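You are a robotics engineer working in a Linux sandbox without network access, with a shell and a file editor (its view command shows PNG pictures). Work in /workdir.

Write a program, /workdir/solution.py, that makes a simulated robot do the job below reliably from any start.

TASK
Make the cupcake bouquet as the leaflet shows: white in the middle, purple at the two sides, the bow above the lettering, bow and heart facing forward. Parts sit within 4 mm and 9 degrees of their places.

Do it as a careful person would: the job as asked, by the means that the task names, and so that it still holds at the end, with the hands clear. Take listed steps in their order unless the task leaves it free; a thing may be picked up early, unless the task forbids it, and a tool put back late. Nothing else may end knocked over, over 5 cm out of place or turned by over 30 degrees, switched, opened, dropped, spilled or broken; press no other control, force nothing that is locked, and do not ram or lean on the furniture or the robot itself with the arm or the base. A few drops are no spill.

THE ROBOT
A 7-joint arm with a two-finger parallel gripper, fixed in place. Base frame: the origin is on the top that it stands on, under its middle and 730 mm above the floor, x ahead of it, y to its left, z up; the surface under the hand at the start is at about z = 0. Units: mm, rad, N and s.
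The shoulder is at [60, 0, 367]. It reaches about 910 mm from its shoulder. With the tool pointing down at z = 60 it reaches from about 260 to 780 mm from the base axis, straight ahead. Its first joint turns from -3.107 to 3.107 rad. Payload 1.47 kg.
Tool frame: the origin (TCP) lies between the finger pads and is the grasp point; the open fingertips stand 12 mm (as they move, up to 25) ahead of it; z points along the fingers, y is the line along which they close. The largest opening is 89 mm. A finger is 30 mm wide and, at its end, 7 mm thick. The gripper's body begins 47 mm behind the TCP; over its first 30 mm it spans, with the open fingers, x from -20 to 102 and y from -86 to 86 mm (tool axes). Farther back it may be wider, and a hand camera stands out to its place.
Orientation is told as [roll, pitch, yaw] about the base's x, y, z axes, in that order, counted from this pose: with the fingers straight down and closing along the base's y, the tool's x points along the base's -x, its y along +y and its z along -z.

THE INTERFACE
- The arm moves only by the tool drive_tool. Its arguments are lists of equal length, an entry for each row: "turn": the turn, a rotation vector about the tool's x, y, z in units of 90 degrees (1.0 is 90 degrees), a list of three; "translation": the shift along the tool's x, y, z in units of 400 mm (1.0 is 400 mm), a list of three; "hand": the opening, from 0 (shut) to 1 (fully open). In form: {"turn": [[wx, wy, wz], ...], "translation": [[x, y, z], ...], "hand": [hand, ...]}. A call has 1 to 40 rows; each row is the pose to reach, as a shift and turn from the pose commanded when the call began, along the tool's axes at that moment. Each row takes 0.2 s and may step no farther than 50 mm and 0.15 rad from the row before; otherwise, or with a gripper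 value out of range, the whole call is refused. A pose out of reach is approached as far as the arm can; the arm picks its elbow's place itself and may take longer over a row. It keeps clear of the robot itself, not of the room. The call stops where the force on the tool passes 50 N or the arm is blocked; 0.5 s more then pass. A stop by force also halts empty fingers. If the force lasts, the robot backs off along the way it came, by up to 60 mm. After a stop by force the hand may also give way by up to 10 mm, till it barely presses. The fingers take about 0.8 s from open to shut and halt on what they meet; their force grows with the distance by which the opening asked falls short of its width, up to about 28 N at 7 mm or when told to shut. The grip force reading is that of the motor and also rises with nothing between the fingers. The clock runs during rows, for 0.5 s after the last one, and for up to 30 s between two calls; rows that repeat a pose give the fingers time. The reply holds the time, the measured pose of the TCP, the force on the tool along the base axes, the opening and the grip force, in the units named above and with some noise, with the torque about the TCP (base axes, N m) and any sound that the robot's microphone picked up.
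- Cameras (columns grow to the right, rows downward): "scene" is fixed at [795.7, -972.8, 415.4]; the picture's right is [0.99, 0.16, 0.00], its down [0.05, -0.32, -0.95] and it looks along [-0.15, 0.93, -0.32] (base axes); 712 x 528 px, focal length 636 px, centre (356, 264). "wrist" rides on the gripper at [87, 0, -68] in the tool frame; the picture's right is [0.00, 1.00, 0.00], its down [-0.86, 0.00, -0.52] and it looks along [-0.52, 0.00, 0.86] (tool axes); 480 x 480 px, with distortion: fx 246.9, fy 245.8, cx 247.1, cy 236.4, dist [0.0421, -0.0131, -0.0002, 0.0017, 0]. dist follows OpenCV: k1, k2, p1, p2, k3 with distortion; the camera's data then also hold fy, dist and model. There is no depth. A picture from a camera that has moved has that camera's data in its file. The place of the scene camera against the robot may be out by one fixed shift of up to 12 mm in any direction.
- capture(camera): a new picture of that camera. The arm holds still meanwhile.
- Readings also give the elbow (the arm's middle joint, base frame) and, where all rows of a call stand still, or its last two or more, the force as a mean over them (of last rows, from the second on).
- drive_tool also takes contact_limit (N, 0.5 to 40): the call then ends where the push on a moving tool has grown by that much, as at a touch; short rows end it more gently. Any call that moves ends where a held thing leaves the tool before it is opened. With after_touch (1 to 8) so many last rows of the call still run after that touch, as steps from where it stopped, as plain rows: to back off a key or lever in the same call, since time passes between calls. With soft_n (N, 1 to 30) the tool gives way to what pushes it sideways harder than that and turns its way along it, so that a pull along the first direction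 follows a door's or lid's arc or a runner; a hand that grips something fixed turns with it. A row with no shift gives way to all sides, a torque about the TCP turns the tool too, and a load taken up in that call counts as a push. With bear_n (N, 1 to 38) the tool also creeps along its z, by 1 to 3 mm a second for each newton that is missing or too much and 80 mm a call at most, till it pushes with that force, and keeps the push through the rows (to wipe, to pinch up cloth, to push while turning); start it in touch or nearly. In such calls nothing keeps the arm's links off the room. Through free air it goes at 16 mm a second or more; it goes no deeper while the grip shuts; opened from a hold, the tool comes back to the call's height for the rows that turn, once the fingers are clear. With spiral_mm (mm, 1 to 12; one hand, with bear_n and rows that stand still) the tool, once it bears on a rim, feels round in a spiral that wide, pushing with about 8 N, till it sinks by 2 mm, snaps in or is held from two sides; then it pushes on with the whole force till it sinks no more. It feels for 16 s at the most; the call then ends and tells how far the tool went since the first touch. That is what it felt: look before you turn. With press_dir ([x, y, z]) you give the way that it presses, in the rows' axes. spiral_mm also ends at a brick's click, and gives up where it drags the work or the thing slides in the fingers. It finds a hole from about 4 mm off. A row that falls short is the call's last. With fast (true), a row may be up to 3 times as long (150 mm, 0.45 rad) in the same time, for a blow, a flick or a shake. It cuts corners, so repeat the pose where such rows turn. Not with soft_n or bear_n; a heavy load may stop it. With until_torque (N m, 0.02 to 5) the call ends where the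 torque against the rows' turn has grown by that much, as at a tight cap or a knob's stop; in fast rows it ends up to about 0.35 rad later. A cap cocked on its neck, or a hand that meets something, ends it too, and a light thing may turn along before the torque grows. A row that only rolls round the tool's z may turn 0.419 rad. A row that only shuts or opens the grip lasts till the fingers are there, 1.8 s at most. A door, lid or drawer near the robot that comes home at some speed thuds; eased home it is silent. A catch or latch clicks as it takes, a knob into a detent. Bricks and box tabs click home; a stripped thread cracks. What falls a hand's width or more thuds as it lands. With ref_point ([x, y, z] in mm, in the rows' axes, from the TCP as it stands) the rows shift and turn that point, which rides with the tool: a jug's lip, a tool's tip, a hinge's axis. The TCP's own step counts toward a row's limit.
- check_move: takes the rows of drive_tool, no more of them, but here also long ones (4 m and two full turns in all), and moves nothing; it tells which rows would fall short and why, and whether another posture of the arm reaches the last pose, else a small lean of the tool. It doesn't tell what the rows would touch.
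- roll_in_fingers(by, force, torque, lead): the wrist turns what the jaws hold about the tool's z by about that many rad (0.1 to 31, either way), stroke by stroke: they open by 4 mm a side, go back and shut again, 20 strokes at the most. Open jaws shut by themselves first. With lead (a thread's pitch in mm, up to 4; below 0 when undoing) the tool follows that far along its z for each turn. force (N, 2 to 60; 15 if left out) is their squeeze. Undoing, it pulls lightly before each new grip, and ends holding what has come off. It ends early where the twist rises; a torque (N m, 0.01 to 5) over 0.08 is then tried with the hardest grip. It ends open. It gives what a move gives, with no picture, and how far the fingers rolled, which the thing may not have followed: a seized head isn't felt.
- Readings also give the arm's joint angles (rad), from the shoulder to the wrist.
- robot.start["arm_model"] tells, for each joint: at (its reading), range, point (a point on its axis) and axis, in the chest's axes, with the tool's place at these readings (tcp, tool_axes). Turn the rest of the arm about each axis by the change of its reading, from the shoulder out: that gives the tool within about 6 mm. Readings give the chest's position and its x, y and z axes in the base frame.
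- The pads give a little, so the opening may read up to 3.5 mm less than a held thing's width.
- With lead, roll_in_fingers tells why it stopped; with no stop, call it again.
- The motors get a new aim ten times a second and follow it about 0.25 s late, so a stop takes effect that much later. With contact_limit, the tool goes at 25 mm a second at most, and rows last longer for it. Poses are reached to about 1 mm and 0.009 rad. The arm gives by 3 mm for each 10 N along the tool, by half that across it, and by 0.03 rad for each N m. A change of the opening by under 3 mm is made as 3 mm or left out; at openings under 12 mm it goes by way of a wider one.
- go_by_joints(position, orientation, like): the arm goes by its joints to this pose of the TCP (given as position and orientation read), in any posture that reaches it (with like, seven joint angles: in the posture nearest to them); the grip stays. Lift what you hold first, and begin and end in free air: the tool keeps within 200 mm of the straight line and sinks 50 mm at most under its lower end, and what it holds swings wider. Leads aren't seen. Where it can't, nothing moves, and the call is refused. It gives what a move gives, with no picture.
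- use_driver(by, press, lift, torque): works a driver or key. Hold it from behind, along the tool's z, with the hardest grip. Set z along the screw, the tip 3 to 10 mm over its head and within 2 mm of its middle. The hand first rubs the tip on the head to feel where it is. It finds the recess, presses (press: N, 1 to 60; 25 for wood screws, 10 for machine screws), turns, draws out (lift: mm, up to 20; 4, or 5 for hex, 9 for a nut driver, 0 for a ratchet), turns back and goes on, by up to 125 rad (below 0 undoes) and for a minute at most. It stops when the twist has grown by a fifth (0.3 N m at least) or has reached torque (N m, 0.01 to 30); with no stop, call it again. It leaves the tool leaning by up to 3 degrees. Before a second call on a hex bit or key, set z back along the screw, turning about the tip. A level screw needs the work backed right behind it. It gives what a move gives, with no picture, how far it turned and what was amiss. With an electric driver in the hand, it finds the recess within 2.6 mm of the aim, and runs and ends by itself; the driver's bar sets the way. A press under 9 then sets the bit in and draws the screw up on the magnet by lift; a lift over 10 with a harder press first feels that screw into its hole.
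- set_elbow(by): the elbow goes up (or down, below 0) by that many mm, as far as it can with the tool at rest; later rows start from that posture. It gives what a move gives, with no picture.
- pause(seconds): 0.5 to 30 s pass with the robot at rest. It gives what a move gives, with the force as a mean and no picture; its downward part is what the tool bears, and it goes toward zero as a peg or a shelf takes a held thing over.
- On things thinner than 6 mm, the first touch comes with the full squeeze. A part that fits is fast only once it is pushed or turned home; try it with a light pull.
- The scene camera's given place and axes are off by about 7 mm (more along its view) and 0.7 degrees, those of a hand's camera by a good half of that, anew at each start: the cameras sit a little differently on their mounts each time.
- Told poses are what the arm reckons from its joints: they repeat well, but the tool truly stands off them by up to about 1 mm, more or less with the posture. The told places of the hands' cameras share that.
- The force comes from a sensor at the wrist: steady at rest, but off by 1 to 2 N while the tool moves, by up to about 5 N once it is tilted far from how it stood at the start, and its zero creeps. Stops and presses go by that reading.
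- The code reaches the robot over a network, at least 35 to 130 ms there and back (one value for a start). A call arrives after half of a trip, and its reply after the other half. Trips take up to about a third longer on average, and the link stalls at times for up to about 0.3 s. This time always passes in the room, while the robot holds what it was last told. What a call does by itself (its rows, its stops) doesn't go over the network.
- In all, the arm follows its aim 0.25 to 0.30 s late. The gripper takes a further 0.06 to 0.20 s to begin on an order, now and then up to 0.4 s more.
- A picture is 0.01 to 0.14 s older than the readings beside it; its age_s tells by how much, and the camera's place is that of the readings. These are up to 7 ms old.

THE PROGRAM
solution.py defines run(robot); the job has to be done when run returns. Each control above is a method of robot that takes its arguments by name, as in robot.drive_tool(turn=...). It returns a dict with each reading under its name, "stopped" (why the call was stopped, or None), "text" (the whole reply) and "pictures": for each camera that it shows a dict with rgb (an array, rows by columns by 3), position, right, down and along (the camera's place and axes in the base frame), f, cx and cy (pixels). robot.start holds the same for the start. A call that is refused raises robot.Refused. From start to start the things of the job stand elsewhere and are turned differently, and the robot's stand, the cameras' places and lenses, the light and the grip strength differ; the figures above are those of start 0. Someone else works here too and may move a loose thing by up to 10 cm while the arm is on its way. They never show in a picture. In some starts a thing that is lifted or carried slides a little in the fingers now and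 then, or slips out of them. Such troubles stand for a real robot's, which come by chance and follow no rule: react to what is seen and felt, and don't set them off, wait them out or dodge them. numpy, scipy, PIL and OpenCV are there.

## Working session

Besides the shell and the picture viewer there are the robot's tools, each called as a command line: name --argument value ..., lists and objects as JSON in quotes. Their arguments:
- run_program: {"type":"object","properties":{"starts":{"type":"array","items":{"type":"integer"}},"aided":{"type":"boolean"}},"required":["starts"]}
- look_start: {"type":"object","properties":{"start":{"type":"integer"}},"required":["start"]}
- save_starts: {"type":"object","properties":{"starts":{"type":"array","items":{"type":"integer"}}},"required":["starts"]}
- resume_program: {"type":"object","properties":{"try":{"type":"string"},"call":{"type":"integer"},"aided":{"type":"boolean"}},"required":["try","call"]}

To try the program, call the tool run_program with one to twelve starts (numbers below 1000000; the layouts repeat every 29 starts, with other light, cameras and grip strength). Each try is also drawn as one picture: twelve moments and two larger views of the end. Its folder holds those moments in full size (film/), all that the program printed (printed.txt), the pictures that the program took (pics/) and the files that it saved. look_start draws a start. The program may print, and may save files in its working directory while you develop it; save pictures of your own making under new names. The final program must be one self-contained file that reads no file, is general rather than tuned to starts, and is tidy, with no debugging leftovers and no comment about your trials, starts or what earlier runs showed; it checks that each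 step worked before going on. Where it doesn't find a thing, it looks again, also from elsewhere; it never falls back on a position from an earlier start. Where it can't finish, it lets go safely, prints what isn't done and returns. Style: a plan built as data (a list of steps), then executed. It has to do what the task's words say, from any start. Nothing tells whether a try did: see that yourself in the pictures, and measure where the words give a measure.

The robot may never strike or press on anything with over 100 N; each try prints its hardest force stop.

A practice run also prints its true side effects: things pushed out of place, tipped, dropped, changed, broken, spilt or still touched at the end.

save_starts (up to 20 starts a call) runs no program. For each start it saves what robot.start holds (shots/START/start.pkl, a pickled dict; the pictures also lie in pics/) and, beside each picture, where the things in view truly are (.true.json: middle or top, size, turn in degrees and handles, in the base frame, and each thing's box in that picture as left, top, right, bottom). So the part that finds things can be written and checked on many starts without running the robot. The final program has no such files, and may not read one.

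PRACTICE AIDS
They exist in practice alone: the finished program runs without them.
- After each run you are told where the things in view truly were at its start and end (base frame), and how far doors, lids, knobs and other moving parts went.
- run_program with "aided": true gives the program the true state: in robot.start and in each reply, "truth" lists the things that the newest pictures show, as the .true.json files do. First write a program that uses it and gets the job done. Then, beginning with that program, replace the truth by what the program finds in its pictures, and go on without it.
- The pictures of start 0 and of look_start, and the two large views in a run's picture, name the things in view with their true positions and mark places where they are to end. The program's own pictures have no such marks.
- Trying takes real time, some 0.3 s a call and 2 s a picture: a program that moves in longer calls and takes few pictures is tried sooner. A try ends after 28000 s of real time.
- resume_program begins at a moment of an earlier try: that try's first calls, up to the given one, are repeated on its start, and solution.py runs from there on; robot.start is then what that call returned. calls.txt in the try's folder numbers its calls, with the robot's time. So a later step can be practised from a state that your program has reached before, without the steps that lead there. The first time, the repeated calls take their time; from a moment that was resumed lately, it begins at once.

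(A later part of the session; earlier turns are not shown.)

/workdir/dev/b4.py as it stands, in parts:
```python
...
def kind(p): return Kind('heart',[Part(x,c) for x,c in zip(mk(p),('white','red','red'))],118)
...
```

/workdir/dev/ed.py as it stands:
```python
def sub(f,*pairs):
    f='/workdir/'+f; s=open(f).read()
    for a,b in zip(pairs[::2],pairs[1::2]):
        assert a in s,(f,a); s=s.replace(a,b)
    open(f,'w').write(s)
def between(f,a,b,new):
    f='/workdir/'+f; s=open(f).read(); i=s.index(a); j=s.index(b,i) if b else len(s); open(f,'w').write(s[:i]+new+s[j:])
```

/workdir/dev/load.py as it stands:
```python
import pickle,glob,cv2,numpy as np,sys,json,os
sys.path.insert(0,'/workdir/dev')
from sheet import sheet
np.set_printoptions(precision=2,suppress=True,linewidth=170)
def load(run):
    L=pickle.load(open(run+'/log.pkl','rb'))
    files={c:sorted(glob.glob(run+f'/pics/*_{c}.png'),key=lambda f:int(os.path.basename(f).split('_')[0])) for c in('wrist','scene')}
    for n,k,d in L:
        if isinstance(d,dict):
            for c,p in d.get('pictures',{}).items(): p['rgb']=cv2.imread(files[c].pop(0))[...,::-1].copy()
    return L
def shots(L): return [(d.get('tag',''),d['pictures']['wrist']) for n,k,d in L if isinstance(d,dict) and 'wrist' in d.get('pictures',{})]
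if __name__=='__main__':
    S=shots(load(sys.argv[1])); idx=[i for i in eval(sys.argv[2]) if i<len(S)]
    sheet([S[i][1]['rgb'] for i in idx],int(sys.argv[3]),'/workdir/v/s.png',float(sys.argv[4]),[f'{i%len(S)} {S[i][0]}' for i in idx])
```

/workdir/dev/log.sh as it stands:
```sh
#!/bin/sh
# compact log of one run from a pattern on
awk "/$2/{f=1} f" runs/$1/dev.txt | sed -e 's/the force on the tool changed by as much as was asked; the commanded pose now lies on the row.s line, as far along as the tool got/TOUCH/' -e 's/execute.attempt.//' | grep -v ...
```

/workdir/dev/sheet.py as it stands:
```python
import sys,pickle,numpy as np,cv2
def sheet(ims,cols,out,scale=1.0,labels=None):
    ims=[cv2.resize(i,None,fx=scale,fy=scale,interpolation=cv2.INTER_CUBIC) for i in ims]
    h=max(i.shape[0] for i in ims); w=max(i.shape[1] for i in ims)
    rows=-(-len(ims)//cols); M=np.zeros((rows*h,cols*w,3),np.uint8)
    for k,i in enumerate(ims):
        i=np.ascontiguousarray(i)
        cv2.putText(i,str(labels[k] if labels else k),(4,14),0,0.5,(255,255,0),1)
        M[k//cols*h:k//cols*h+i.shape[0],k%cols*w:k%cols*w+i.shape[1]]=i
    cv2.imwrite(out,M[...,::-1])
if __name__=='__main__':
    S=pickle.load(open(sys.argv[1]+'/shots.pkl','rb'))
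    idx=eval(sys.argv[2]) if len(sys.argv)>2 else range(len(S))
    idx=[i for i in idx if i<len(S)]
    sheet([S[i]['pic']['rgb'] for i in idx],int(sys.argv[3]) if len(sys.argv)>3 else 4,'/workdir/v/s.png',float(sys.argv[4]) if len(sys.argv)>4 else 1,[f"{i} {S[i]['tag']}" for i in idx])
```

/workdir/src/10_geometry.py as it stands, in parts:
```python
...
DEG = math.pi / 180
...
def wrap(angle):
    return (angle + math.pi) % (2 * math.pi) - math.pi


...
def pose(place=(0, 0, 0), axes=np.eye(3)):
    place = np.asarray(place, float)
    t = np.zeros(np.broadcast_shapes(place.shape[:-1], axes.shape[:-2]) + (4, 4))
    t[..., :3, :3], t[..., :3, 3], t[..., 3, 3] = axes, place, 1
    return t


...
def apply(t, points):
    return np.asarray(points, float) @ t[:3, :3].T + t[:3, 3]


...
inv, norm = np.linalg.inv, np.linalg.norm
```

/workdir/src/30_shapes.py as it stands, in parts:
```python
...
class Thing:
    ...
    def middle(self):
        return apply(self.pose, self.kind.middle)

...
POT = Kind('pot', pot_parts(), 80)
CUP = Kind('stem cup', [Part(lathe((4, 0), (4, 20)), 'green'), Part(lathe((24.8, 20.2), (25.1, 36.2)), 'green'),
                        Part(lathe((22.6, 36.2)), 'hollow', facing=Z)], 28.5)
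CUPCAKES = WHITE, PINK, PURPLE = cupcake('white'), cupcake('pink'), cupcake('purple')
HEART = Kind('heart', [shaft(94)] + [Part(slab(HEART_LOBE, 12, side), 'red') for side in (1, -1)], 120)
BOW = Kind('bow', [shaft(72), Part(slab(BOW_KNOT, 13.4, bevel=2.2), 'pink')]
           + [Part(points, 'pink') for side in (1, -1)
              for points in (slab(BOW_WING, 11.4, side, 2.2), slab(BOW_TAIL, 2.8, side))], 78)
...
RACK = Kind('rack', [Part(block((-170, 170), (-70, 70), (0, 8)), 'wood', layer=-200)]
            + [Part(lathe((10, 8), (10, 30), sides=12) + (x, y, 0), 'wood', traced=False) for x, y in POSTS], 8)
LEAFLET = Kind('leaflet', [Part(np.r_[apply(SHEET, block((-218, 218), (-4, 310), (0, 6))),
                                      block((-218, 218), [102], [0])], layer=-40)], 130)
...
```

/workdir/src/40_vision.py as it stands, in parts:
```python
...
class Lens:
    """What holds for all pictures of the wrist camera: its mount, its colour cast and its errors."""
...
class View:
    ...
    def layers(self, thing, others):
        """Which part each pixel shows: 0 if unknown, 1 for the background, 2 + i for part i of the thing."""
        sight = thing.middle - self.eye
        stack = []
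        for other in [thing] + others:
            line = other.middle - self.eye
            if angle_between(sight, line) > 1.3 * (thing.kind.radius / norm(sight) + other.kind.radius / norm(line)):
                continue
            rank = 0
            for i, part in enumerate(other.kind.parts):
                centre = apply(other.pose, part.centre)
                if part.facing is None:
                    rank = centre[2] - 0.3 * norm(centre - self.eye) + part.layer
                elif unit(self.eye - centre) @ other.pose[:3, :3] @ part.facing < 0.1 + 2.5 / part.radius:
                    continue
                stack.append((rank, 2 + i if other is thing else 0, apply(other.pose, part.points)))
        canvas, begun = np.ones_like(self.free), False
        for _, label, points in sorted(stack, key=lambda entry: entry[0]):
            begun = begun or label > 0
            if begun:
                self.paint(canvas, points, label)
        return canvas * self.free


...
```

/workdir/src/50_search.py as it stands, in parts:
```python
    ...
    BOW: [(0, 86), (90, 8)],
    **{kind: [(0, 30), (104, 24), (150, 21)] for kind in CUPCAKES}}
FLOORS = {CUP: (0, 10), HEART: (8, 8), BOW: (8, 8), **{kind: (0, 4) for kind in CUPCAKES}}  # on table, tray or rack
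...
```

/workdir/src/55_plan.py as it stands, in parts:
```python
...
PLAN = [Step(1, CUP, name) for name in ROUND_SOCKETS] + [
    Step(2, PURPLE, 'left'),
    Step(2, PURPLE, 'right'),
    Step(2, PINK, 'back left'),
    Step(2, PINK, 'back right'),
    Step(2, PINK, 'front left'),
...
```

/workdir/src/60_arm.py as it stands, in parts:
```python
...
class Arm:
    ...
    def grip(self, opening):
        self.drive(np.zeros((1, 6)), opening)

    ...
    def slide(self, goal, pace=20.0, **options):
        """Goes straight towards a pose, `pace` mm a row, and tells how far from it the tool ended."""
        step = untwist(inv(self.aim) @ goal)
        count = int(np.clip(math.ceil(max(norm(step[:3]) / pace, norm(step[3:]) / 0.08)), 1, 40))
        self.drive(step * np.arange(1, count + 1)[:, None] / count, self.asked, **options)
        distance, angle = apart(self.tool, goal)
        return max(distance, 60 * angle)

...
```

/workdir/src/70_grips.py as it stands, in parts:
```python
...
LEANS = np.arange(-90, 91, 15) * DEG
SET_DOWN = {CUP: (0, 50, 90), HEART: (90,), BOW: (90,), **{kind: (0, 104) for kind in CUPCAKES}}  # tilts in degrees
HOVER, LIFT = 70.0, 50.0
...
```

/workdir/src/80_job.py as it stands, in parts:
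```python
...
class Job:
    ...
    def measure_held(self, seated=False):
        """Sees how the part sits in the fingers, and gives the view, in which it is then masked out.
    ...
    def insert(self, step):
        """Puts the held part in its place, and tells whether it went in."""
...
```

View /workdir/v/s.png

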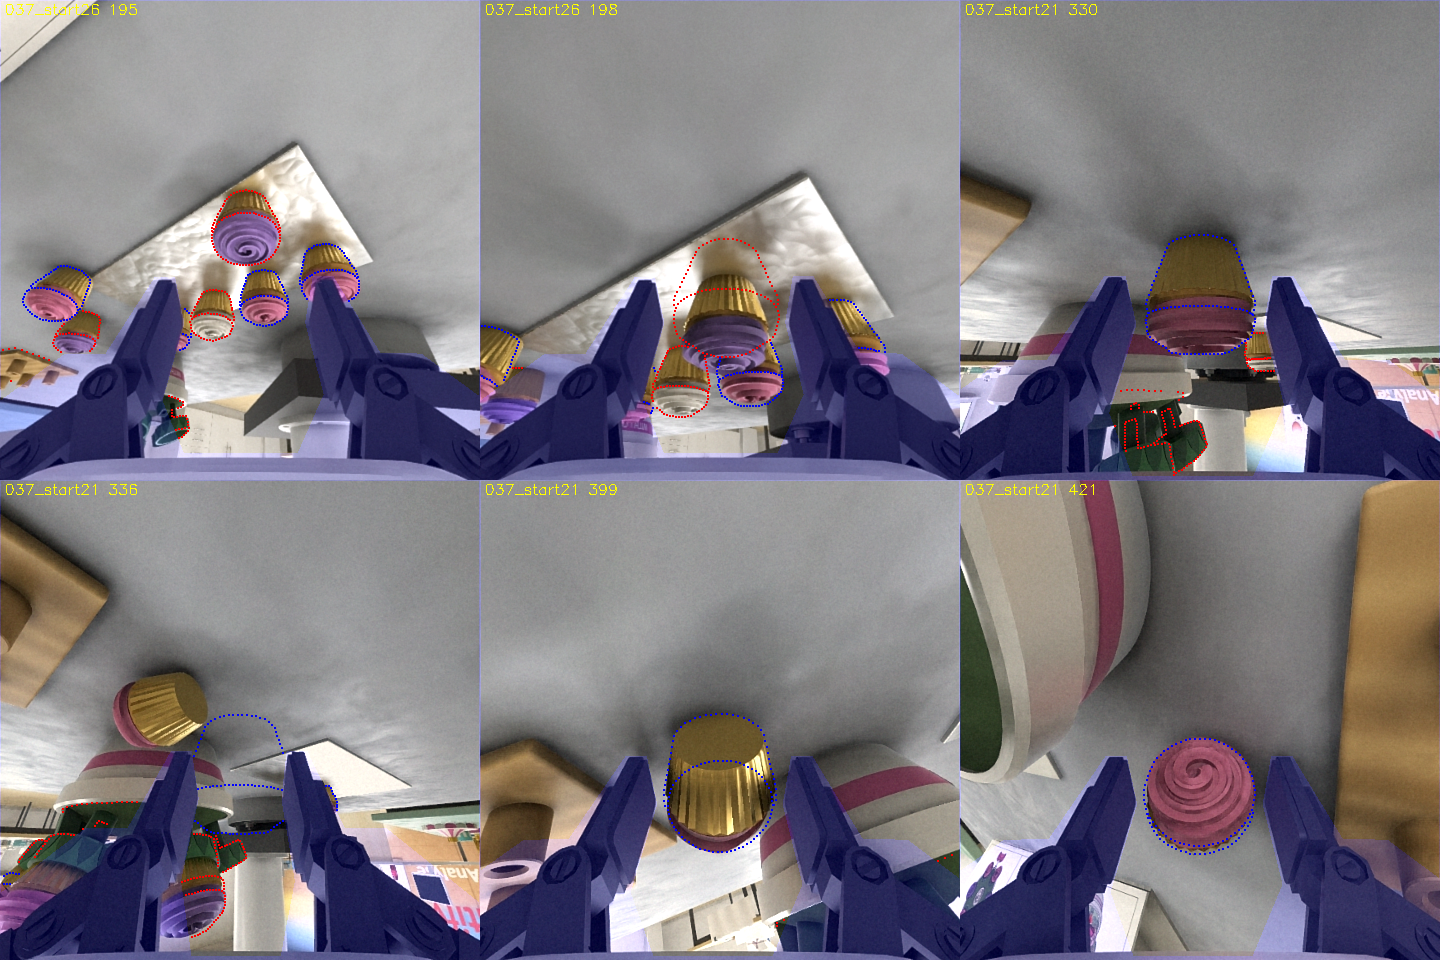

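```bash
cd /workdir && python3 - <<'E'
import sys; sys.path.insert(0,'dev')
from ed import *
sub('src/50_search.py','[(0, 30), (104, 24), (150, 21)]','[(0, 30), (76, 24), (108, 24), (150, 21)]')
sub('src/70_grips.py','(0, 104)','(0, 76)')
sub('src/40_vision.py','''            rank = 0
            for i, part in enumerate(other.kind.parts):
                centre = apply(other.pose, part.centre)
                if part.facing is None:
                    rank = centre[2] - 0.3 * norm(centre - self.eye) + part.layer
''','''            rank, top = 0, Z if other.tilt < 50 * DEG else -other.axis * np.sign(other.axis @ line)
            for i, part in enumerate(other.kind.parts):
                centre = apply(other.pose, part.centre)
                if part.facing is None:
                    rank = other.middle[2] + (centre - other.middle) @ top - 0.3 * norm(centre - self.eye) + part.layer
''')
E
cat > dev/c1.py <<'E'
from env import *
n=0
for run in sorted(glob.glob('runs/03[4-9]*')+glob.glob('runs/0[4-9]*')):
    L=pickle.load(open(run+'/log.pkl','rb'))
    for i,(nm,k,d) in enumerate(L):
        if nm=='drive_tool' and isinstance(d,dict) and d['tag'].endswith('close_on/grip') and abs(k['hand'][0]*89-43.3)<.1:
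            n+=1; j=i+1
            while L[j][0]=='pause': j+=1
            seq=[(L[m][2]['opening'],L[m][2]['grip_force']) for m in range(i,j)]
            if max(f for o,f in seq)>4.5: print(run,i,L[i-1][2]['opening'],seq)
print(n)
E
python3 dev/c1.py; grep -rl "dent" runs/*/printed.txt 2>/dev/null | head; ls runs/037_start5; ls runs | tr '\n' ' '
```

```text
runs/034_start0 415 51.7 [(44.8, 5.2), (43.5, 2.5), (43.5, 2.2), (43.5, 1.6)]
runs/034_start9 230 51.6 [(46.7, 8.0), (44.4, 1.4), (44.4, 1.7), (44.4, 1.8)]
runs/034_start9 281 51.6 [(45.2, 2.3), (45.2, 3.1), (44.1, 1.1), (46.4, 5.5), (53.1, 0.0), (44.7, 1.6), (44.7, 2.0), (44.7, 1.3)]
runs/035_start10 269 51.5 [(47.7, 8.6), (45.0, 2.2), (45.0, 2.0), (45.0, 2.0)]
runs/035_start12 201 52.4 [(41.6, 18.8), (44.4, 1.6), (44.4, 1.4), (44.4, 1.2)]
runs/036_start17 314 51.6 [(45.2, 3.3), (44.8, 2.2), (45.6, 7.2), (44.0, 2.3), (44.0, 2.3), (44.0, 1.9)]
runs/036_start17 385 51.6 [(45.2, 3.2), (43.2, 5.3), (42.8, 4.1), (42.8, 3.8), (42.8, 4.0)]
runs/036_start19 263 51.5 [(46.7, 8.0), (44.4, 1.1), (44.4, 2.0), (44.4, 2.1)]
runs/036_start19 310 51.5 [(45.3, 2.8), (45.5, 5.4), (44.9, 2.3), (44.4, 2.0), (44.4, 2.7)]
runs/036_start22 440 51.4 [(43.7, 8.5), (44.4, 2.6), (44.0, 1.5), (44.0, 2.0)]
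runs/037_start24 370 51.4 [(42.2, 19.4), (39.2, 12.0), (44.4, 2.3), (44.0, 2.0), (44.0, 1.8)]
runs/037_start27 310 51.5 [(42.9, 4.6), (42.4, 2.8), (42.4, 3.1), (42.4, 3.1)]
runs/037_start5 280 51.7 [(45.2, 6.3), (43.5, 2.4), (43.5, 3.2), (43.5, 1.8)]
runs/037_start5 303 52.0 [(41.7, 19.0), (40.5, 16.2), (44.9, 1.4), (44.9, 1.0), (44.9, 1.1)]
runs/037_start6 302 51.6 [(45.2, 5.3), (53.2, 0.0), (44.5, 2.1), (44.5, 2.6), (44.5, 2.3)]
runs/037_start7 225 51.6 [(45.9, 7.3), (44.3, 2.3), (44.3, 2.0), (44.3, 2.4)]
runs/037_start7 248 51.6 [(41.3, 18.4), (44.3, 2.7), (44.3, 2.5), (44.3, 3.0)]
179
calls.txt
dev.txt
film
film.png
log.pkl
pics
printed.txt
solution.py
003_start0 004_start12 005_start0 006_start0 007_start11 007_start28 008_start0 008_start10 008_start13 008_start16 008_start18 008_start2 008_start20 008_start25 008_start4 008_start8 009_start1 009_start3 010_start11 010_start20 011_start11 011_start20 012_start20 013_start20 014_start20 015_start20 016_start20 017_start11 017_start20 018_start11 019_start11 020_start11 021_start11 022_start11 023_start11 024_start11 025_start11 026_start11 027_start11 028_start11 028_start20 029_start0 029_start13 029_start2 029_start4 030_start13 030_start5 031_start13 031_start5 032_start13 032_start2 032_start20 032_start3 033_start1 033_start2 033_start20 033_start5 033_start6 033_start7 034_start0 034_start4 034_start8 034_start9 035_start10 035_start12 035_start14 035_start18 035_start28 035_start4 036_start15 036_start17 036_start19 036_start21 036_start22 036_start23 037_start21 037_start24 037_start26 037_start27 037_start4 037_start5 037_start6 037_start7 
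```

```bash
cd /workdir && for r in 018 019 020 021 022 023 024 025 026 027; do d=$(ls -d runs/${r}_*); echo "=== $d"; (cat $d/printed.txt; cat $d/dev.txt 2>/dev/null) | cut -c1-210 | head -14; done
```

```text
=== runs/018_start11
 (52,): 51.5/0.1 (321.2s) (49,): 48.8/0.5 (1.4s) (46,): 45.5/2.1 (1.9s) (43,): 45.5/5.2! (1.6s) ... 43.6/2.2 43.6/1.7 43.6/2.6 43.6/2.4 43.6/2.5 43.6/2.3 ... 43.6/2.5 43.6/2.6 43.6/2.1 43.6/1.9
 (52,): 52.1/0.2 (3.7s) (42,): 43.6/2.3 (1.0s) ... 43.6/2.5 43.2/2.8 43.2/2.2 43.2/2.3 43.2/2.5 43.2/2.3 ... 43.2/2.4 43.2/2.1 43.2/2.5 43.2/2.2
 (52, 48.5, 45.2, 42): 42.2/3.0 (4.5s) ... 42.2/3.2 42.2/2.8 42.2/3.0 42.2/3.3 42.2/3.0 42.2/3.1 ... 42.2/3.0 42.2/3.3 42.2/3.8 42.2/3.3
 (42,): 43.2/3.0 (4.3s) ... 43.2/2.3 43.2/3.0 43.2/3.2 43.2/2.5 43.2/2.8 43.2/2.5 ... 43.2/2.3 43.2/2.1 43.2/2.3 43.2/2.2
 (52,): 51.5/0.1 (3.7s) (44,): 44.9/2.0 (1.1s) ... 44.9/2.0 44.9/1.9 44.9/1.3 44.9/1.4 44.9/1.4 44.9/1.4 ... 44.9/1.8 44.9/1.7 44.9/1.5 44.9/1.5
 (52,): 52.5/0.1 (3.7s) (40,): 41.9/5.4! (2.0s) ... 40.9/2.3 40.9/2.4 40.9/2.1 40.9/2.2 40.9/2.1 40.9/2.6 ... 40.9/2.1 40.9/2.4 40.9/2.5 40.9/2.8
=== runs/019_start11
=== runs/020_start11
0 43.6/1.2! ... 51.5/0.8 42.2/1.4 42.2/1.6 42.2/1.1 42.2/1.6 42.2/1.8 42.2/2.2
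0 42.2/1.0! ... 42.2/1.2 42.2/1.5 42.2/1.6 42.2/1.9 42.2/1.0 42.2/1.4 42.2/1.4
1 43.2/6.2! ... 43.2/1.2 43.2/1.7 43.2/1.1 43.2/1.7 43.2/1.8 43.2/1.6 43.2/1.9
1 43.2/6.7! ... 42.9/4.4 41.9/1.9 41.9/1.6 41.9/1.9 41.9/2.6 41.9/1.9 41.9/1.9
2 40.3/19.3 ... 42.9/1.6 42.9/1.1 42.9/1.4 42.9/1.2 42.9/1.7 42.9/1.6 42.9/1.4
2 40.9/16.1 ... 38.3/14.5 42.9/1.7 42.9/1.1 42.9/1.8 42.9/1.2 42.9/0.9 42.9/1.2
3 41.9/15.7 ... 43.2/1.2 43.2/2.1 43.2/1.5 43.2/1.7 43.2/1.7 43.2/1.6 43.2/1.9
3 42.2/2.9 ... 41.9/2.5 41.9/2.4 41.9/1.7 41.9/2.5 41.9/2.9 41.9/2.7 41.9/3.0
4 44.9/2.0! ... 52.1/0.1 42.9/1.6 42.9/1.6 42.9/1.6 42.9/1.6 42.9/1.6 42.9/1.7
4 43.2/5.5! ... 42.9/1.2 42.9/1.5 42.9/0.9 42.9/1.2 42.9/1.5 42.9/1.4 42.9/1.2
5 43.6/1.4! ... 38.3/0.1 37.6/14.5 39.3/18.7 42.9/2.3 42.9/1.8 42.9/2.0 42.9/1.6
5 42.9/0.9! ... 42.9/1.2 42.9/1.1 42.9/1.2 42.9/1.7 42.9/1.6 42.9/0.7 42.9/1.5
6 43.9/5.4! ... 42.9/3.1 42.9/2.0 42.9/2.8 42.9/3.3 42.9/2.7 42.9/2.3 42.9/3.2
6 39.3/15.8 ... 42.9/6.4 41.9/7.3 43.6/4.2 42.9/1.4 42.9/2.2 42.9/2.5 42.9/2.7
=== runs/021_start11
0  51.5/0.1 43.6/2.9 ... 43.6/2.9 43.6/3.1 43.6/2.6 43.6/3.1 43.6/3.3 [-0.8,0.4,19.8 [50.0, 50.0, 48.0]] up 43.2/2.9[-0.8,0.1,19.0 [50.0, 50.0, 48.0]] [-0.4,0.5,19.7 [50.0, 50.0, 48.0]]
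1  51.5/0.0 43.6/3.6 ... 43.2/2.8 43.2/3.2 43.2/3.4 43.2/3.2 43.2/3.1 [1.5,0.3,20.8 [50.0, 50.0, 48.0]] up 43.2/2.3[0.8,-0.1,21.6 [50.0, 50.0, 48.0]] [1.0,0.5,20.6 [50.0, 50.0, 48.0]]
2  51.5/0.0 43.2/2.8 ... 43.2/2.8 43.2/2.6 43.2/3.4 43.2/3.0 43.2/2.8 - up 43.2/2.6- -
3  52.5/0.1 41.6/19.2 ... 43.2/2.1 43.2/2.0 43.2/1.7 43.2/1.5 43.2/2.3 [2.3,0.4,19.3 [50.0, 50.0, 48.0]] up 43.2/1.6[2.5,0.4,19.5 [50.0, 50.0, 48.0]] [2.0,-0.2,19.2 [50.0, 50.0, 48.0]]
4  51.5/0.0 42.9/2.1 ... 42.9/1.3 42.9/1.0 42.9/1.8 42.9/1.6 42.9/1.4 [3.3,0.3,18.3 [50.0, 50.0, 48.0]] up 42.2/0.9[3.3,0.6,18.9 [50.0, 50.0, 48.0]] [2.9,0.1,18.2 [50.0, 50.0, 48.0]]
5  52.1/0.0 42.2/3.3 ... 42.2/2.9 42.2/3.0 42.2/3.2 42.2/2.9 42.2/2.7 [2.0,0.5,20.9 [50.0, 50.0, 48.0]] up 42.2/2.1[2.3,-0.3,21.0 [50.0, 50.0, 48.0]] [2.4,-0.1,21.3 [50.0, 50.0, 48.0]]
6  52.1/0.0 43.6/2.8 ... 43.6/3.0 43.6/3.0 43.6/3.1 43.6/2.7 43.6/2.9 [3.0,0.5,18.5 [50.0, 50.0, 48.0]] up 43.6/2.5[3.0,0.3,18.4 [50.0, 50.0, 48.0]] [3.1,-0.1,18.5 [50.0, 50.0, 48.0]]
=== runs/022_start11
0 (52, 46) 51.5/0.1 46.5/1.8(1.9) ... 46.5/1.1 46.5/1.2 46.5/0.7
0 (52, 45) 52.1/0.1 44.6/0.1(1.8) ... 45.2/1.3 45.2/1.5 45.2/1.4
0 (52, 44) 51.5/0.1 44.9/1.9(1.3) ... 45.2/2.1 45.2/1.9 45.2/2.2
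0 (43,) 43.9/3.0(1.3) ... 43.9/2.4 43.9/2.2 43.9/2.8
0 (50, 43) 49.5/0.4 43.6/3.1(1.6) ... 43.6/3.2 43.6/2.9 43.6/2.7
1 (52, 46) 52.1/0.1 46.5/0.9(1.1) ... 46.5/1.3 46.5/0.6 46.5/0.7
1 (52, 45) 52.1/0.0 45.2/2.7(1.1) ... 44.9/1.7 44.9/1.3 44.9/1.4
1 (52, 44) 51.5/0.0 44.9/2.1(1.2) ... 44.9/1.6 44.9/2.0 44.9/1.7
1 (43,) 43.6/1.8(1.9) ... 43.6/2.6 43.6/1.8 43.6/2.4
1 (50, 43) 50.2/0.0 43.9/3.6(1.1) ... 43.6/2.2 43.6/2.8 43.6/2.3
2 (52, 46) 52.1/0.1 45.5/6.7(1.1) ... 44.9/15.4 46.5/0.8 46.5/0.4
2 (52, 45) 52.1/0.1 45.2/2.7(1.1) ... 45.2/1.4 45.2/1.4 44.9/1.2
2 (52, 44) 51.5/0.0 44.9/2.1(1.3) ... 44.9/2.0 44.9/1.9 44.9/1.3
2 (43,) 43.2/2.6(1.5) ... 43.2/2.4 43.2/2.6 43.2/2.1
=== runs/023_start11
0 (50, 43) 49.5/0.1 42.9/3.2(1.6) ... 42.9/3.2 42.9/3.4 42.9/2.9
0 (50, 42.5) 50.2/0.0 43.6/2.8(1.8) ... 43.6/3.0 43.6/3.1 43.6/2.7
0 (49, 42.8) 49.2/0.9(1.0) 43.6/2.4(1.7) ... 43.6/2.7 43.6/3.0 43.6/2.4
0 (50, 43.2) 50.2/0.0 43.6/2.6(2.6) ... 43.6/3.0 43.6/2.7 43.6/2.5
0 (49, 43.1) 49.2/0.8(1.1) 43.9/2.4!(1.6) ... 43.9/1.9 43.9/1.6 43.9/1.7
1 (50, 43) 49.5/0.1 43.9/2.9(1.3) ... 43.9/3.0 43.9/2.0 43.9/1.8
1 (50, 42.5) 50.5/0.1 43.9/3.3(1.3) ... 43.6/2.6 43.6/2.6 43.6/1.9
1 (49, 42.8) 49.2/0.1(1.3) 42.9/9.6(1.1) ... 41.2/19.7 43.9/0.7 43.9/1.4
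1 (50, 43.2) 49.5/0.1 40.9/18.1(1.3) ... 43.9/1.4 43.9/1.2 43.9/1.8
1 (49, 43.1) 48.8/0.1(1.3) 43.9/1.8(1.1) ... 43.6/1.6 43.6/1.5 43.6/2.0
2 (50, 43) 50.5/0.0 42.2/3.6(1.2) ... 42.2/3.1 42.2/3.4 42.2/3.1
2 (50, 42.5) 49.5/0.0 43.2/0.2(1.8) ... 42.9/2.3 42.9/2.0 42.9/2.8
2 (49, 42.8) 49.2/0.0(1.5) 43.6/2.3(1.3) ... 43.6/1.9 43.6/2.1 43.6/2.1
2 (50, 43.2) 50.2/0.0 44.6/2.6(1.3) ... 43.9/2.1 43.9/2.0 43.9/1.9
=== runs/024_start11
0 (52, 42) 51.5/0.1 43.6/2.9(1.0) ... 43.6/2.9 43.6/3.1 43.6/2.6
0 (52, 42) 51.5/0.0 43.6/3.1(1.3) ... 43.6/3.3 43.6/2.8 43.6/3.0
0 (52, 42) 52.1/0.2 43.6/2.8(1.1) ... 43.6/3.0 43.6/3.3 43.6/3.6
0 (52, 42) 52.1/0.0 43.6/2.6(1.3) ... 43.6/2.9 43.6/2.4 43.6/2.7
1 (52, 41) 52.1/0.0 42.9/3.0(1.3) ... 42.9/3.0 42.9/3.5 42.9/2.8
1 (52, 41) 52.1/0.0 41.9/3.4(1.8) ... 41.9/3.2 41.9/3.4 41.9/3.3
1 (52, 41) 52.1/0.1 42.2/3.6(1.6) ... 41.9/3.7 41.9/4.1 41.9/3.7
1 (52, 41) 51.5/0.0 42.9/6.4(2.2) ... 42.9/3.2 41.9/1.8 41.9/1.8
2 (52, 40) 51.5/0.1 41.9/4.0(1.3) ... 41.6/4.1 41.6/3.6 41.6/3.3
2 (52, 40) 52.1/0.1 41.9/3.5(1.2) ... 41.9/3.8 41.9/3.4 41.9/3.3
2 (52, 40) 52.5/0.0 43.2/8.1!(2.1) ... 41.9/3.6 41.9/3.1 41.9/3.1
2 (52, 40) 52.1/0.1 41.2/4.9(1.9) ... 41.6/3.8 41.6/4.1 41.6/3.9
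3 (52, 39) 52.1/0.1 41.2/5.4(1.8) ... 41.2/5.9 41.2/5.5 41.2/5.3
3 (52, 39) 52.1/0.0 41.2/6.3(1.9) ... 40.9/5.7 40.9/5.9 40.9/5.6
=== runs/025_start11
0 [(52,), (44,)] | 2 44.9/1.9 | !4 44.9/1.6 | 2 44.9/1.2 | 3 44.6/2.0 | 2 44.6/2.0 | 14 44.9/1.5 | !2 44.9/1.8 | 3 43.9/1.8 | 2 44.9/1.6 | 16 44.6/1.3 | 2 44.6/1.2 | 3 43.6/1.9 | 2 43.9/2.0 | 2 44.6/1.4
1 [(52, 48.5, 45.2, 42)] | 4 41.9/3.9 | 4 42.2/3.6 | 18 42.9/1.1 | 3 41.6/2.1 | !1 42.9/1.1 | 2 41.6/2.3
2 [(53, 49.8, 46.7, 43.5)] | !2 44.6/1.5 | !4 43.9/1.5 | !4 43.2/1.8 | !2 43.9/1.5 | !2 44.6/1.1 | 12 43.9/1.4 | !2 43.2/1.6 | !1 43.9/0.9
3 [(52, 48.5, 45.2, 42)]
4 [(50, 46.5, 43.2, 40)] | 14 40.3/2.7 | 17 40.9/2.2 | 18 40.3/2.3 | !6 40.9/1.9 | !6 41.2/1.2
5 [(50, 46.5, 43.2, 40)] | 5 40.9/4.2 | !7 41.2/3.9
6 [(53, 49.8, 46.7, 43.5)] | !6 44.6/2.3 | 4 42.9/3.5 | 4 42.9/3.6 | 4 43.2/3.3 | !6 44.9/1.1 | !2 44.9/1.6 | !2 44.6/1.3 | 3 42.9/2.5
=== runs/026_start11
Traceback (most recent call last):
  File "solution.py", line 1605, in run
    test(k,T)
    ~~~~^^^^^
  File "solution.py", line 1620, in test
    q3=postures([pose((500,-150,330),arm.tool[:3,:3]@about(0,0.4)@about(2,0.8))],near=q2)[0]; arm.swing(q3); arm.swing(q2); arm.swing(q1)
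                                                                                                             ~~~~~~~~~^^^^
  File "solution.py", line 1016, in swing
    self.note(self.robot.go_by_joints(position=goal[:3, 3].tolist(), orientation=orientation.tolist(),
              ~~~~~~~~~~~~~~~~~~~~~~~^^^^^^^^^^^^^^^^^^^^^^^^^^^^^^^^^^^^^^^^^^^^^^^^^^^^^^^^^^^^^^^^^
=== runs/027_start11
again (1.5, -1) [ 1.9 -0.5 23.6] [ 0.1 -0.7 -0.3] [[442.0, -74.0, 59.0]]
again (2.5, 0) [ 2.8 -0.3 24. ] [ 0.6 -0.  -0.2] [[443.0, -75.0, 59.0]]
again (0, 2.5) [ 0.   3.2 23.6] [-0.3  0.2 -0.4] [[443.0, -74.0, 59.0]]
again (-2.2, -1.2) [-2.7 -0.4 23.4] [-0.3 -1.   0.2] [[442.0, -74.0, 59.0]]
again (0, -3.2) [ 0.8 -3.5 24.5] [ 1.  -2.7 18.4]! [ 0.9 -2.5 18.1]! [ 0.8 -2.2 17.8]! [ 1.1 -2.2 17.7]! [[443.0, -74.0, 59.0]]
again (3.5, 0) [ 3.7  0.8 24.6] [ 4.  -0.3 19.5]! [ 4.  -0.3 19.5]! [ 4.2 -0.5 19.5]! [ 4.1 -0.3 19.5]! [[443.0, -74.0, 59.0]]
slow (1.5, -1) [ 1.7 -0.8 24.7] [ 0.3 -0.5 14.8] [[443.0, -74.0, 59.0]]
slow (2.5, 0) [ 1.8  1.  24.1] [ 1.3  0.2 16.6] [[443.0, -74.0, 59.0]]
slow (0, 2.5) [-0.3  2.5 23.7] [ 0.1  1.5 16.8] [[443.0, -74.0, 59.0]]
slow (-2.2, -1.2) [-1.9 -1.4 25. ] [-0.7 -0.4 16. ] [[443.0, -74.0, 59.0]]
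slow (0, -3.2) [ 0.3 -3.3 23.9] [-0.1 -1.6 16.8] [[443.0, -74.0, 59.0]]
slow (3.5, 0) [ 4.   0.4 23.8] [ 2.3  0.9 17.5] [[443.0, -74.0, 59.0]]
bear (1.5, -1) [ 1.6 -0.5 24.1] [ 0.3 -0.6 15.4]! [[443.0, -74.0, 59.0]]
bear (2.5, 0) [ 3.  -0.3 24.1] [ 1.1 -0.3 16.4]! [-0.2  0.6  5.7][-0.6 -0.5  1. ] [[443.0, -74.0, 59.0]]
```

```bash
cd /workdir && cat > solution.py <<'E'
def run(robot):
    def g(o):
        r=robot.drive_tool(turn=[[0,0,0]],translation=[[0,0,0]],hand=[o/89]); print(o,r['opening'],r['grip_force'],r['stopped'],r.get('sound'))
    def p():
        r=robot.pause(seconds=1); print('  ',r['opening'],r['grip_force'],[t for t in r['truth'] if abs(t['centre'][0]-37)<10 and 'pink rose' in t['name']])
    robot.capture(camera='wrist'); g(0); p(); p(); g(64); p(); robot.capture(camera='wrist')
    robot.drive_tool(turn=[[0,0,0]]*2,translation=[[0,0,-.08],[0,0,-.16]],hand=[64/89]*2); robot.capture(camera='wrist')
E
```

```text
(no output)
```

resume_program --try "037_start5" --call 302 --aided true

```text
start 5: the program ran to its end; ended at 423 s after 9 calls; force stops 0; side effects: cb cake6 broken; picture: runs/038_start5/film.png
truly, at the start (base frame, mm): bouquet pot middle [355.0, -272.0, 59.0], turned -176.0 degrees; green stem cup middle [710.0, -181.0, 29.0], turned -180.0 degrees; green stem cup middle [640.0, -181.0, 29.0], turned -180.0 degrees; green stem cup middle [531.0, -426.0, 19.0], turned -64.0 degrees; green stem cup middle [570.0, -181.0, 29.0], turned -180.0 degrees; green stem cup middle [475.0, -62.0, 19.0], turned -159.0 degrees; green stem cup middle [473.0, -238.0, 20.0], turned -105.0 degrees; green stem cup middle [570.0, -255.0, 29.0], turned -180.0 degrees; white rose cupcake middle [101.0, -250.0, 28.0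], turned 115.0 degrees; purple rose cupcake middle [69.0, -347.0, 28.0], turned 162.0 degrees; pink rose cupcake middle [344.0, -114.0, 24.0], turned 72.0 degrees; pink rose cupcake middle [-26.0, -309.0, 28.0], turned -104.0 degrees; purple rose cupcake middle [196.0, -288.0, 28.0], turned -57.0 degrees; pink rose cupcake middle [37.0, -280.0, 28.0], turned -10.0 degrees; pink rose cupcake middle [132.0, -317.0, 28.0], turned 37.0 degrees; pink bow pick middle [710.0, -255.0, 55.0], turned -180.0 degrees
truly, at the end (base frame, mm): bouquet pot middle [356.0, -272.0, 59.0], turned -176.0 degrees; green stem cup middle [356.0, -275.0, 117.0], turned 92.0 degrees; green stem cup middle [393.0, -331.0, 99.0], turned -171.0 degrees; green stem cup middle [326.0, -335.0, 99.0], turned -57.0 degrees; green stem cup middle [385.0, -216.0, 99.0], turned 162.0 degrees; green stem cup middle [319.0, -220.0, 99.0], turned -164.0 degrees; green stem cup middle [290.0, -279.0, 99.0], turned -127.0 degrees; green stem cup middle [422.0, -271.0, 99.0], turned 148.0 degrees; white rose cupcake middle [101.0, -250.0, 28.0], turned 115.0 degrees; purple rose cupcake middle [436.0, -271.0, 124.0], turned -176.0 degrees; pink rose cupcake middle [344.0, -114.0, 24.0], turned 72.0 degrees; pink rose cupcake middle [319.0, -347.0, 124.0], turned -24.0 degrees; purple rose cupcake middle [276.0, -280.0, 124.0], turned -17.0 degrees; pink rose cupcake middle [37.0, -279.0, 28.0], turned -10.0 degrees; pink rose cupcake middle [400.0, -342.0, 124.0], turned 131.0 degrees; pink bow pick middle [710.0, -255.0, 55.0], turned -180.0 degrees
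0 30.4 23.2 None None
   22.4 24.8 [{'name': 'pink rose cupcake', 'centre': [37.0, -279.0, 28.0], 'size': [50.0, 50.0, 48.0], 'yaw': -10.0, 'tilt': 0, 'foot_top_z': [4.0, 52.0]}]
   19.6 22.6 [{'name': 'pink rose cupcake', 'centre': [37.0, -279.0, 28.0], 'size': [50.0, 50.0, 48.0], 'yaw': -10.0, 'tilt': 0, 'foot_top_z': [4.0, 52.0]}]
64 64.4 0.0 None None
   64.4 0.0 [{'name': 'pink rose cupcake', 'centre': [37.0, -279.0, 28.0], 'size': [50.0, 50.0, 48.0], 'yaw': -10.0, 'tilt': 1, 'foot_top_z': [4.0, 52.0]}]
```

```bash
cd /workdir && cat dev/mkz.sh; ls -t v/*.py | head; for f in $(ls -t v/*.py | head -2); do echo "## $f"; cut -c1-200 $f | head -60; done; ls dev
```

```text
#!/bin/sh
# dev build with an extra snippet appended before the wrapper
cd /workdir; cat src/*.py "$1" dev/wrap.py > solution.py; python -c "import ast;ast.parse(open('solution.py').read())"
v/x_picks2.py
v/x_picks.py
v/x_bow.py
## v/x_picks2.py

_FULL=PLAN; PLAN=PLAN[-2:]
_m=Table.missing
def _missing(self,held=None):
    m=_m(self,held)
    if not self.ground: m.update(Counter({CUP:7,PINK:4,PURPLE:2,WHITE:1})-Counter(t.kind for t in self.loose))
    return m
Table.missing=_missing
_ins=Job.insert
def insert(self,step):
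    keep=self.held.pose.copy(); self.gauge_pick(); self.held.pose=keep
    self.resists(self.arm.tool[:3,1])
    return _ins(self,step)
Job.insert=insert
## v/x_picks.py

_FULL=PLAN; PLAN=PLAN[-2:]
_m=Table.missing
def _missing(self,held=None):
    m=_m(self,held)
    if not self.ground: m.update(Counter({CUP:7,PINK:4,PURPLE:2,WHITE:1})-Counter(t.kind for t in self.loose))
    return m
Table.missing=_missing
b1.py
b2.py
b3.py
b4.py
b5.py
base0.py
build.sh
c1.py
c2.py
c3.py
cam0.py
d1.py
e1.py
e2.py
e3.py
e4.py
e5.py
ed.py
env.py
f1.py
g1.py
g2.py
g3.py
h1.py
h2.py
h3.py
h4.py
h5.py
h6.py
h7.py
k.py
kin0.py
load.py
log.sh
m1.py
m2.py
m3.py
mkx.py
mky.py
mkz.sh
p1.py
p2.py
r1.py
r2.py
r3.py
r4.py
r5.py
rec.py
s1.py
s2.py
s3.py
s4.py
sheet.py
show.sh
t1.py
t2.py
tr.py
w1.py
w2.py
w3.py
w4.py
w5.py
w6.py
world0.py
wrap.py
x1.py
x2.py
x3.py
x4.py
x5.py
x6.py
x7.py
x8.py
```

```bash
cd /workdir && cat > dev/mkr.py <<'E'
# mkr.py RUN N_DONE [drop spec] : dev build that resumes the run at the look after N_DONE steps; prints the call
import sys,pickle,glob
run,n=sys.argv[1],int(sys.argv[2]); drops=sys.argv[3] if len(sys.argv)>3 else '{}'
L=pickle.load(open(f'/workdir/runs/{run}/log.pkl','rb'))
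c=[i for i,(nm,k,d) in enumerate(L) if isinstance(d,dict) and d.get('world') and len(d['world']['done'])==n and d['tag'].endswith('attempt')][0]
w=L[c][2]['world']
snip=f'''
_W=dict(error={w['error'].tolist()},cast={w['cast'].tolist()},things={[(a,b.tolist()) for a,b in w['things']]},done={w['done']})
_DROPS={drops}
_K={{k.name:k for k in (POT,RACK,LEAFLET,CUP,HEART,BOW)+CUPCAKES}}
_ji=Job.__init__
def _jinit(self,robot):
    robot.start=dict(robot.pause(seconds=0.5),pictures=robot.capture(camera='wrist')['pictures']); _ji(self,robot)
Job.__init__=_jinit
def begin(self):
    self.lens=Lens(self.robot.start['pictures']['wrist'],self.mount); self.lens.error=np.array(_W['error']); self.lens.cast=np.array(_W['cast'],np.float32); T=self.table
    for n,p in _W['things']:
        th=Thing(_K[n],np.array(p))
        setattr(T,n,th) if n in('pot','rack','leaflet') else T.loose.append(th)
    T.done=[PLAN[i] for i in _W['done']]; T.ground=[np.array(p) for p in {[b[:2,3].tolist() for a,b in [d['world'] for nm,k,d in L if isinstance(d,dict) and d.get('world') and 'execute' in d['tag']][0]['things'][3:]]}]
    self.arm.asked=self.arm.opening
Job.begin=begin
def _drop(self,where):
    todo=_DROPS.get(self.held.kind.name,[])
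    if todo and todo[0][0]==where:
        _,shift=todo.pop(0); a=self.arm.asked
        self.arm.slide(pose(shift)@self.arm.tool); self.arm.grip(80); self.arm.slide(pose(Z*40)@self.arm.tool); self.arm.grip(a); print('NOTE dev drop',where,file=_LOG); self.measure_held()
_take=Job.take
def take(self,*a):
    _take(self,*a); _drop(self,'lift')
Job.take=take
_ho=Job.hover_over
def hover_over(self,*a):
    r=_ho(self,*a)
    if r is not None: _drop(self,'hover')
    return r
Job.hover_over=hover_over
'''
open('/workdir/solution.py','w').write(''.join(open(f).read() for f in sorted(glob.glob('/workdir/src/*.py')))+snip+open('/workdir/dev/wrap.py').read()); print(c)
E
cat dev/load.py; for s in 4 5 6 7 24 26 27 21; do python3 dev/mkr.py 037_start$s 14; done;  python3 dev/mkr.py 037_start6 14 "{'heart':[('lift',(6,3,0))],'bow':[('lift',(-5,5,0))]}"
```

```text
import pickle,glob,cv2,numpy as np,sys,json,os
sys.path.insert(0,'/workdir/dev')
from sheet import sheet
np.set_printoptions(precision=2,suppress=True,linewidth=170)
def load(run):
    L=pickle.load(open(run+'/log.pkl','rb'))
    files={c:sorted(glob.glob(run+f'/pics/*_{c}.png'),key=lambda f:int(os.path.basename(f).split('_')[0])) for c in('wrist','scene')}
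    for n,k,d in L:
        if isinstance(d,dict):
            for c,p in d.get('pictures',{}).items(): p['rgb']=cv2.imread(files[c].pop(0))[...,::-1].copy()
    return L
def shots(L): return [(d.get('tag',''),d['pictures']['wrist']) for n,k,d in L if isinstance(d,dict) and 'wrist' in d.get('pictures',{})]
if __name__=='__main__':
    S=shots(load(sys.argv[1])); idx=[i for i in eval(sys.argv[2]) if i<len(S)]
    sheet([S[i][1]['rgb'] for i in idx],int(sys.argv[3]),'/workdir/v/s.png',float(sys.argv[4]),[f'{i%len(S)} {S[i][0]}' for i in idx])
416
370
368
392
387
396
375
489
368
```

resume_program --try "037_start6" --call 368 --aided true

```text
start 6: the program ran to its end; ended at 1372 s after 616 calls; force stops 0; side effects: none; picture: runs/039_start6/film.png
truly, at the start (base frame, mm): bouquet pot middle [463.0, -109.0, 59.0], turned -120.0 degrees; green stem cup middle [576.0, 279.0, 19.0], turned 52.0 degrees; green stem cup middle [406.0, 211.0, 19.0], turned -82.0 degrees; green stem cup middle [694.0, 162.0, 27.0], turned -31.0 degrees; green stem cup middle [604.0, 104.0, 29.0], turned -136.0 degrees; green stem cup middle [555.0, 55.0, 29.0], turned -136.0 degrees; green stem cup middle [606.0, 2.0, 29.0], turned -136.0 degrees; green stem cup middle [699.0, 16.0, 16.0], turned -149.0 degrees; white rose cupcake middle [165.0, -195.0, 28.0], turned 131.0 degrees; purple rose cupcake middle [306.0, -371.0, 24.0], turned -61.0 degrees; pink rose cupcake middle [217.0, -149.0, 28.0], turned -135.0 degrees; pink rose cupcake middle [59.0, -287.0, 28.0], turned -88.0 degrees; purple rose cupcake middle [295.0, -225.0, 28.0], turned 87.0 degrees; pink rose cupcake middle [112.0, -241.0, 28.0], turned 6.0 degrees; pink rose cupcake middle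 [213.0, -251.0, 28.0], turned 53.0 degrees; pink bow pick middle [756.0, 149.0, 55.0], turned -136.0 degrees
truly, at the end (base frame, mm): bouquet pot middle [463.0, -109.0, 59.0], turned -120.0 degrees; green stem cup middle [499.0, -168.0, 99.0], turned 19.0 degrees; green stem cup middle [433.0, -53.0, 99.0], turned -118.0 degrees; green stem cup middle [400.0, -110.0, 99.0], turned 58.0 degrees; green stem cup middle [432.0, -168.0, 99.0], turned 112.0 degrees; green stem cup middle [500.0, -53.0, 99.0], turned -176.0 degrees; green stem cup middle [532.0, -111.0, 99.0], turned -175.0 degrees; green stem cup middle [466.0, -111.0, 117.0], turned -49.0 degrees; white rose cupcake middle [467.0, -112.0, 145.0], turned 172.0 degrees; purple rose cupcake middle [425.0, -179.0, 124.0], turned -37.0 degrees; pink rose cupcake middle [386.0, -110.0, 124.0], turned -176.0 degrees; pink rose cupcake middle [505.0, -180.0, 124.0], turned 52.0 degrees; purple rose cupcake middle [506.0, -41.0, 124.0], turned 115.0 degrees; pink rose cupcake middle [426.0, -41.0, 124.0], turned 119.0 degrees; pink rose cupcake middle [546.0, -110.0, 124.0], turned 39.0 degrees; red heart pick middle [952.0, 314.0, 6.0], turned 143.0 degrees
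Stopped because no heart was found. Not done: heart (back), bow (front).
```

```bash
cd /workdir; dev/log.sh 039_start6 "" 90 200; cat runs/039_start6/printed.txt
```

```text
c2 p0 begin [] -> None (0.0s)
   grip cost 2.2 w 12 open 28 lean -30 [ 0.19  0.82  0.    1.39  0.58  0.55 -1.03]
c5 p1 sight [<heart [807.5 203.9 128. ] t0.0> [V]] -> 0.91 (0.1s)
c8 p2 sight [<heart [808.1 202.5 127.9] t0.0> [V V]] -> 0.63 (0.2s)
   held 0.00 12.0 21.6 [0. 0. 0.] [ 0.  0. -0.] 
NOTE dev drop lift
   held 0.00 0.0 17.8 [0. 0. 0.] [-0. -0.  0.] 
c20 p4 measure_held [] RAISED Lost('the heart is not where it was')
c20 p4 take [<heart [808.1 202.5 127.9] t0.0> [[[12 0 117 [13 6] [15 0]] A A] [[50 1.57 122 [10 4] [53 42]] A A]]] RAISED Lost('the heart is not where it was')
c20 p4 attempt [heart@back] RAISED Lost('the heart is not where it was')
   on pot NOTE heart 0.019617475110734164 [  1.26  65.33 195.19] [-0.11  0.05  0.99]
   on pot NOTE heart 0.01520169250688969 [  0.51  65.26 194.81] [-0.1   0.04  0.99]
c76 p31 find_missing [heart [813.04 204.8  217.83]] -> None (14.7s)
   on pot NOTE heart 0.024653958858249385 [  6.84  67.26 190.21] [-0.11  0.02  0.99]
c126 p55 find_missing [heart] -> None (8.0s)
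   grip cost 1.7 w 12 open 28 lean -0 [ 0.15  1.11  0.06  0.69  0.03  1.36 -0.5 ]
c129 p56 sight [<heart [754.9 144.6 126.5] t4.8> [V]] RAISED Lost('the heart is not where it was')
c129 p56 approach [<heart [754.9 144.6 126.5] t4.8> [[[12 0 117 [13 6] [15 0]] A A] [[50 1.57 122 [10 4] [53 42]] A A]]] RAISED Lost('the heart is not where it was')
c129 p56 take [<heart [754.9 144.6 126.5] t4.8> [[[12 0 117 [13 6] [15 0]] A A] [[50 1.57 122 [10 4] [53 42]] A A]]] RAISED Lost('the heart is not where it was')
c129 p56 attempt [heart@back] RAISED Lost('the heart is not where it was')
   on pot NOTE heart 0.01973564740430102 [ -3.84  67.23 191.08] [-0.1  -0.05  0.99]
   on pot NOTE heart 0.014143341621486024 [ -1.16  69.26 194.95] [-0.01  0.08  1.  ]
c185 p83 find_missing [heart [754.86 144.57 126.51]] -> None (12.2s)
   grip cost 8.4 w 14 open 30 lean -60 [ 0.17  0.75 -0.21  1.87  2.07  0.88 -2.68]
c191 p84 sight [<bow [757.5 150.8  86. ] t0.1> [V]] -> 0.39 (0.2s)
c194 p85 sight [<bow [757.5 150.1  86. ] t0.1> [V V]] -> 0.39 (0.5s)
   held 0.00 14.0 22.2 [0. 0. 0.] [-0. -0.  0.] 
NOTE dev drop lift
   held 0.00 0.0 16.5 [0. 0. 0.] [-0. -0.  0.] 
c206 p87 measure_held [] RAISED Lost('the bow is not where it was')
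c206 p87 take [<bow [757.5 150.1  86. ] t0.1> [[[14 0 78 [12 6] [17 0]] A A] [[55 1.57 78 [10 4] [58 47]] A A]]] RAISED Lost('the bow is not where it was')
c206 p87 attempt [bow@front] RAISED Lost('the bow is not where it was')
   on pot NOTE heart 0.024585159659768107 [  6.83  64.72 194.75] [-0.13  0.03  0.99]
   on pot NOTE bow 0.008526878754229065 [  2.48  71.41 154.55] [-0.02  0.08  1.  ]
   on pot NOTE heart 0.017118071306867405 [ -1.17  66.6  194.96] [-0.07  0.1   0.99]
   on pot NOTE bow 0.011314637093727098 [  0.45  70.89 150.42] [-0.03  0.01  1.  ]
c265 p114 find_missing [bow [751.25 154.67 175.84]] -> None (28.9s)
   on pot NOTE heart 0.013999576590445338 [ -5.8   64.6  196.86] [-0.03  0.2   0.98]
   on pot NOTE bow 0.012459450350725078 [  2.1   70.09 153.55] [-0.07  0.14  0.99]
   on pot NOTE heart 0.024221518928228557 [  2.54  66.11 194.7 ] [-0.1  -0.01  0.99]
   on pot NOTE bow 0.009993561688759351 [  0.44  69.91 150.99] [-0.04 -0.    1.  ]
c315 p138 find_missing [bow] -> None (22.3s)
c315 p138 attempt [bow@front] RAISED Trouble('no bow was found')
   on pot NOTE heart 0.019477585496023575 [  0.38  65.62 194.64] [-0.11  0.03  0.99]
   on pot NOTE bow 0.011716949723047638 [  2.94  70.2  153.55] [-0.07  0.14  0.99]
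   on pot NOTE heart 0.020374455769206712 [  3.4   63.48 195.82] [-0.14  0.01  0.99]
   on pot NOTE bow 0.009503522362087282 [  0.02  68.71 151.43] [-0.06  0.    1.  ]
c365 p162 find_missing [heart] -> None (22.0s)
c365 p162 attempt [heart@back] RAISED Trouble('no heart was found')
   on pot NOTE heart 0.030081024156394673 [  7.69  66.01 192.15] [-0.12  0.02  0.99]
   on pot NOTE bow 0.01122999462064052 [  5.15  71.58 153.24] [-0.07  0.12  0.99]
   on pot NOTE heart 0.02126039086608225 [  0.51  65.46 194.72] [-0.09  0.06  0.99]
   on pot NOTE bow 0.016207944598192584 [ -1.01  73.53 152.89] [ 0.08 -0.02  1.  ]
c415 p186 find_missing [heart] -> None (24.5s)
c415 p186 attempt [heart@back] RAISED Trouble('no heart was found')
   on pot NOTE heart 0.020131418700787832 [  6.2   65.15 195.1 ] [-0.11  0.06  0.99]
   on pot NOTE bow 0.008742291812037783 [  3.01  71.44 153.31] [-0.07  0.1   0.99]
   on pot NOTE heart 0.01608237737135614 [ -1.15  66.31 194.29] [-0.09  0.05  0.99]
   on pot NOTE bow 0.007847724541003333 [ -0.01  70.08 151.77] [-0.04 -0.01  1.  ]
c465 p210 find_missing [bow] -> None (23.4s)
c465 p210 attempt [bow@front] RAISED Trouble('no bow was found')
   on pot NOTE heart 0.013083405716813434 [ -3.18  64.56 196.88] [-0.03  0.21  0.98]
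   on pot NOTE bow 0.004490808937003433 [  0.29  69.67 152.95] [-0.09  0.01  1.  ]
   on pot NOTE heart 0.018730384972197367 [  0.47  65.72 194.75] [-0.09  0.05  0.99]
   on pot NOTE bow 0.012654807713653089 [  0.47  69.08 151.48] [-0.05  0.02  1.  ]
c515 p234 find_missing [bow] -> None (27.0s)
c515 p234 attempt [bow@front] RAISED Trouble('no bow was found')
   on pot NOTE heart 0.015292536508630515 [ -3.55  65.37 197.96] [-0.06  0.16  0.99]
   on pot NOTE bow 0.007350780127327822 [  4.97  66.92 153.43] [-0.14  0.13  0.98]
   on pot NOTE heart 0.021961655014981773 [  2.17  66.49 195.67] [-0.1   0.03  0.99]
   on pot NOTE bow 0.008443269048953123 [  0.31  70.16 151.59] [-0.02  0.    1.  ]
c565 p258 find_missing [heart] -> None (23.6s)
c565 p258 attempt [heart@back] RAISED Trouble('no heart was found')
   on pot NOTE heart 0.02032410210061896 [ -4.77  66.65 195.75] [-0.02  0.28  0.96]
   on pot NOTE bow 0.008843808949359423 [  2.41  70.17 155.21] [-0.04  0.14  0.99]
   on pot NOTE heart 0.02100326472018524 [  2.76  64.77 193.72] [-0.14 -0.03  0.99]
   on pot NOTE bow 0.015173731983236979 [  0.91  71.44 153.06] [-0.01  0.05  1.  ]
c615 p282 find_missing [heart] -> None (23.7s)
c615 p282 attempt [heart@back] RAISED Trouble('no heart was found')
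real 1088 cpu 234 calls 617 pics 283
Stopped because no heart was found. Not done: heart (back), bow (front).
```

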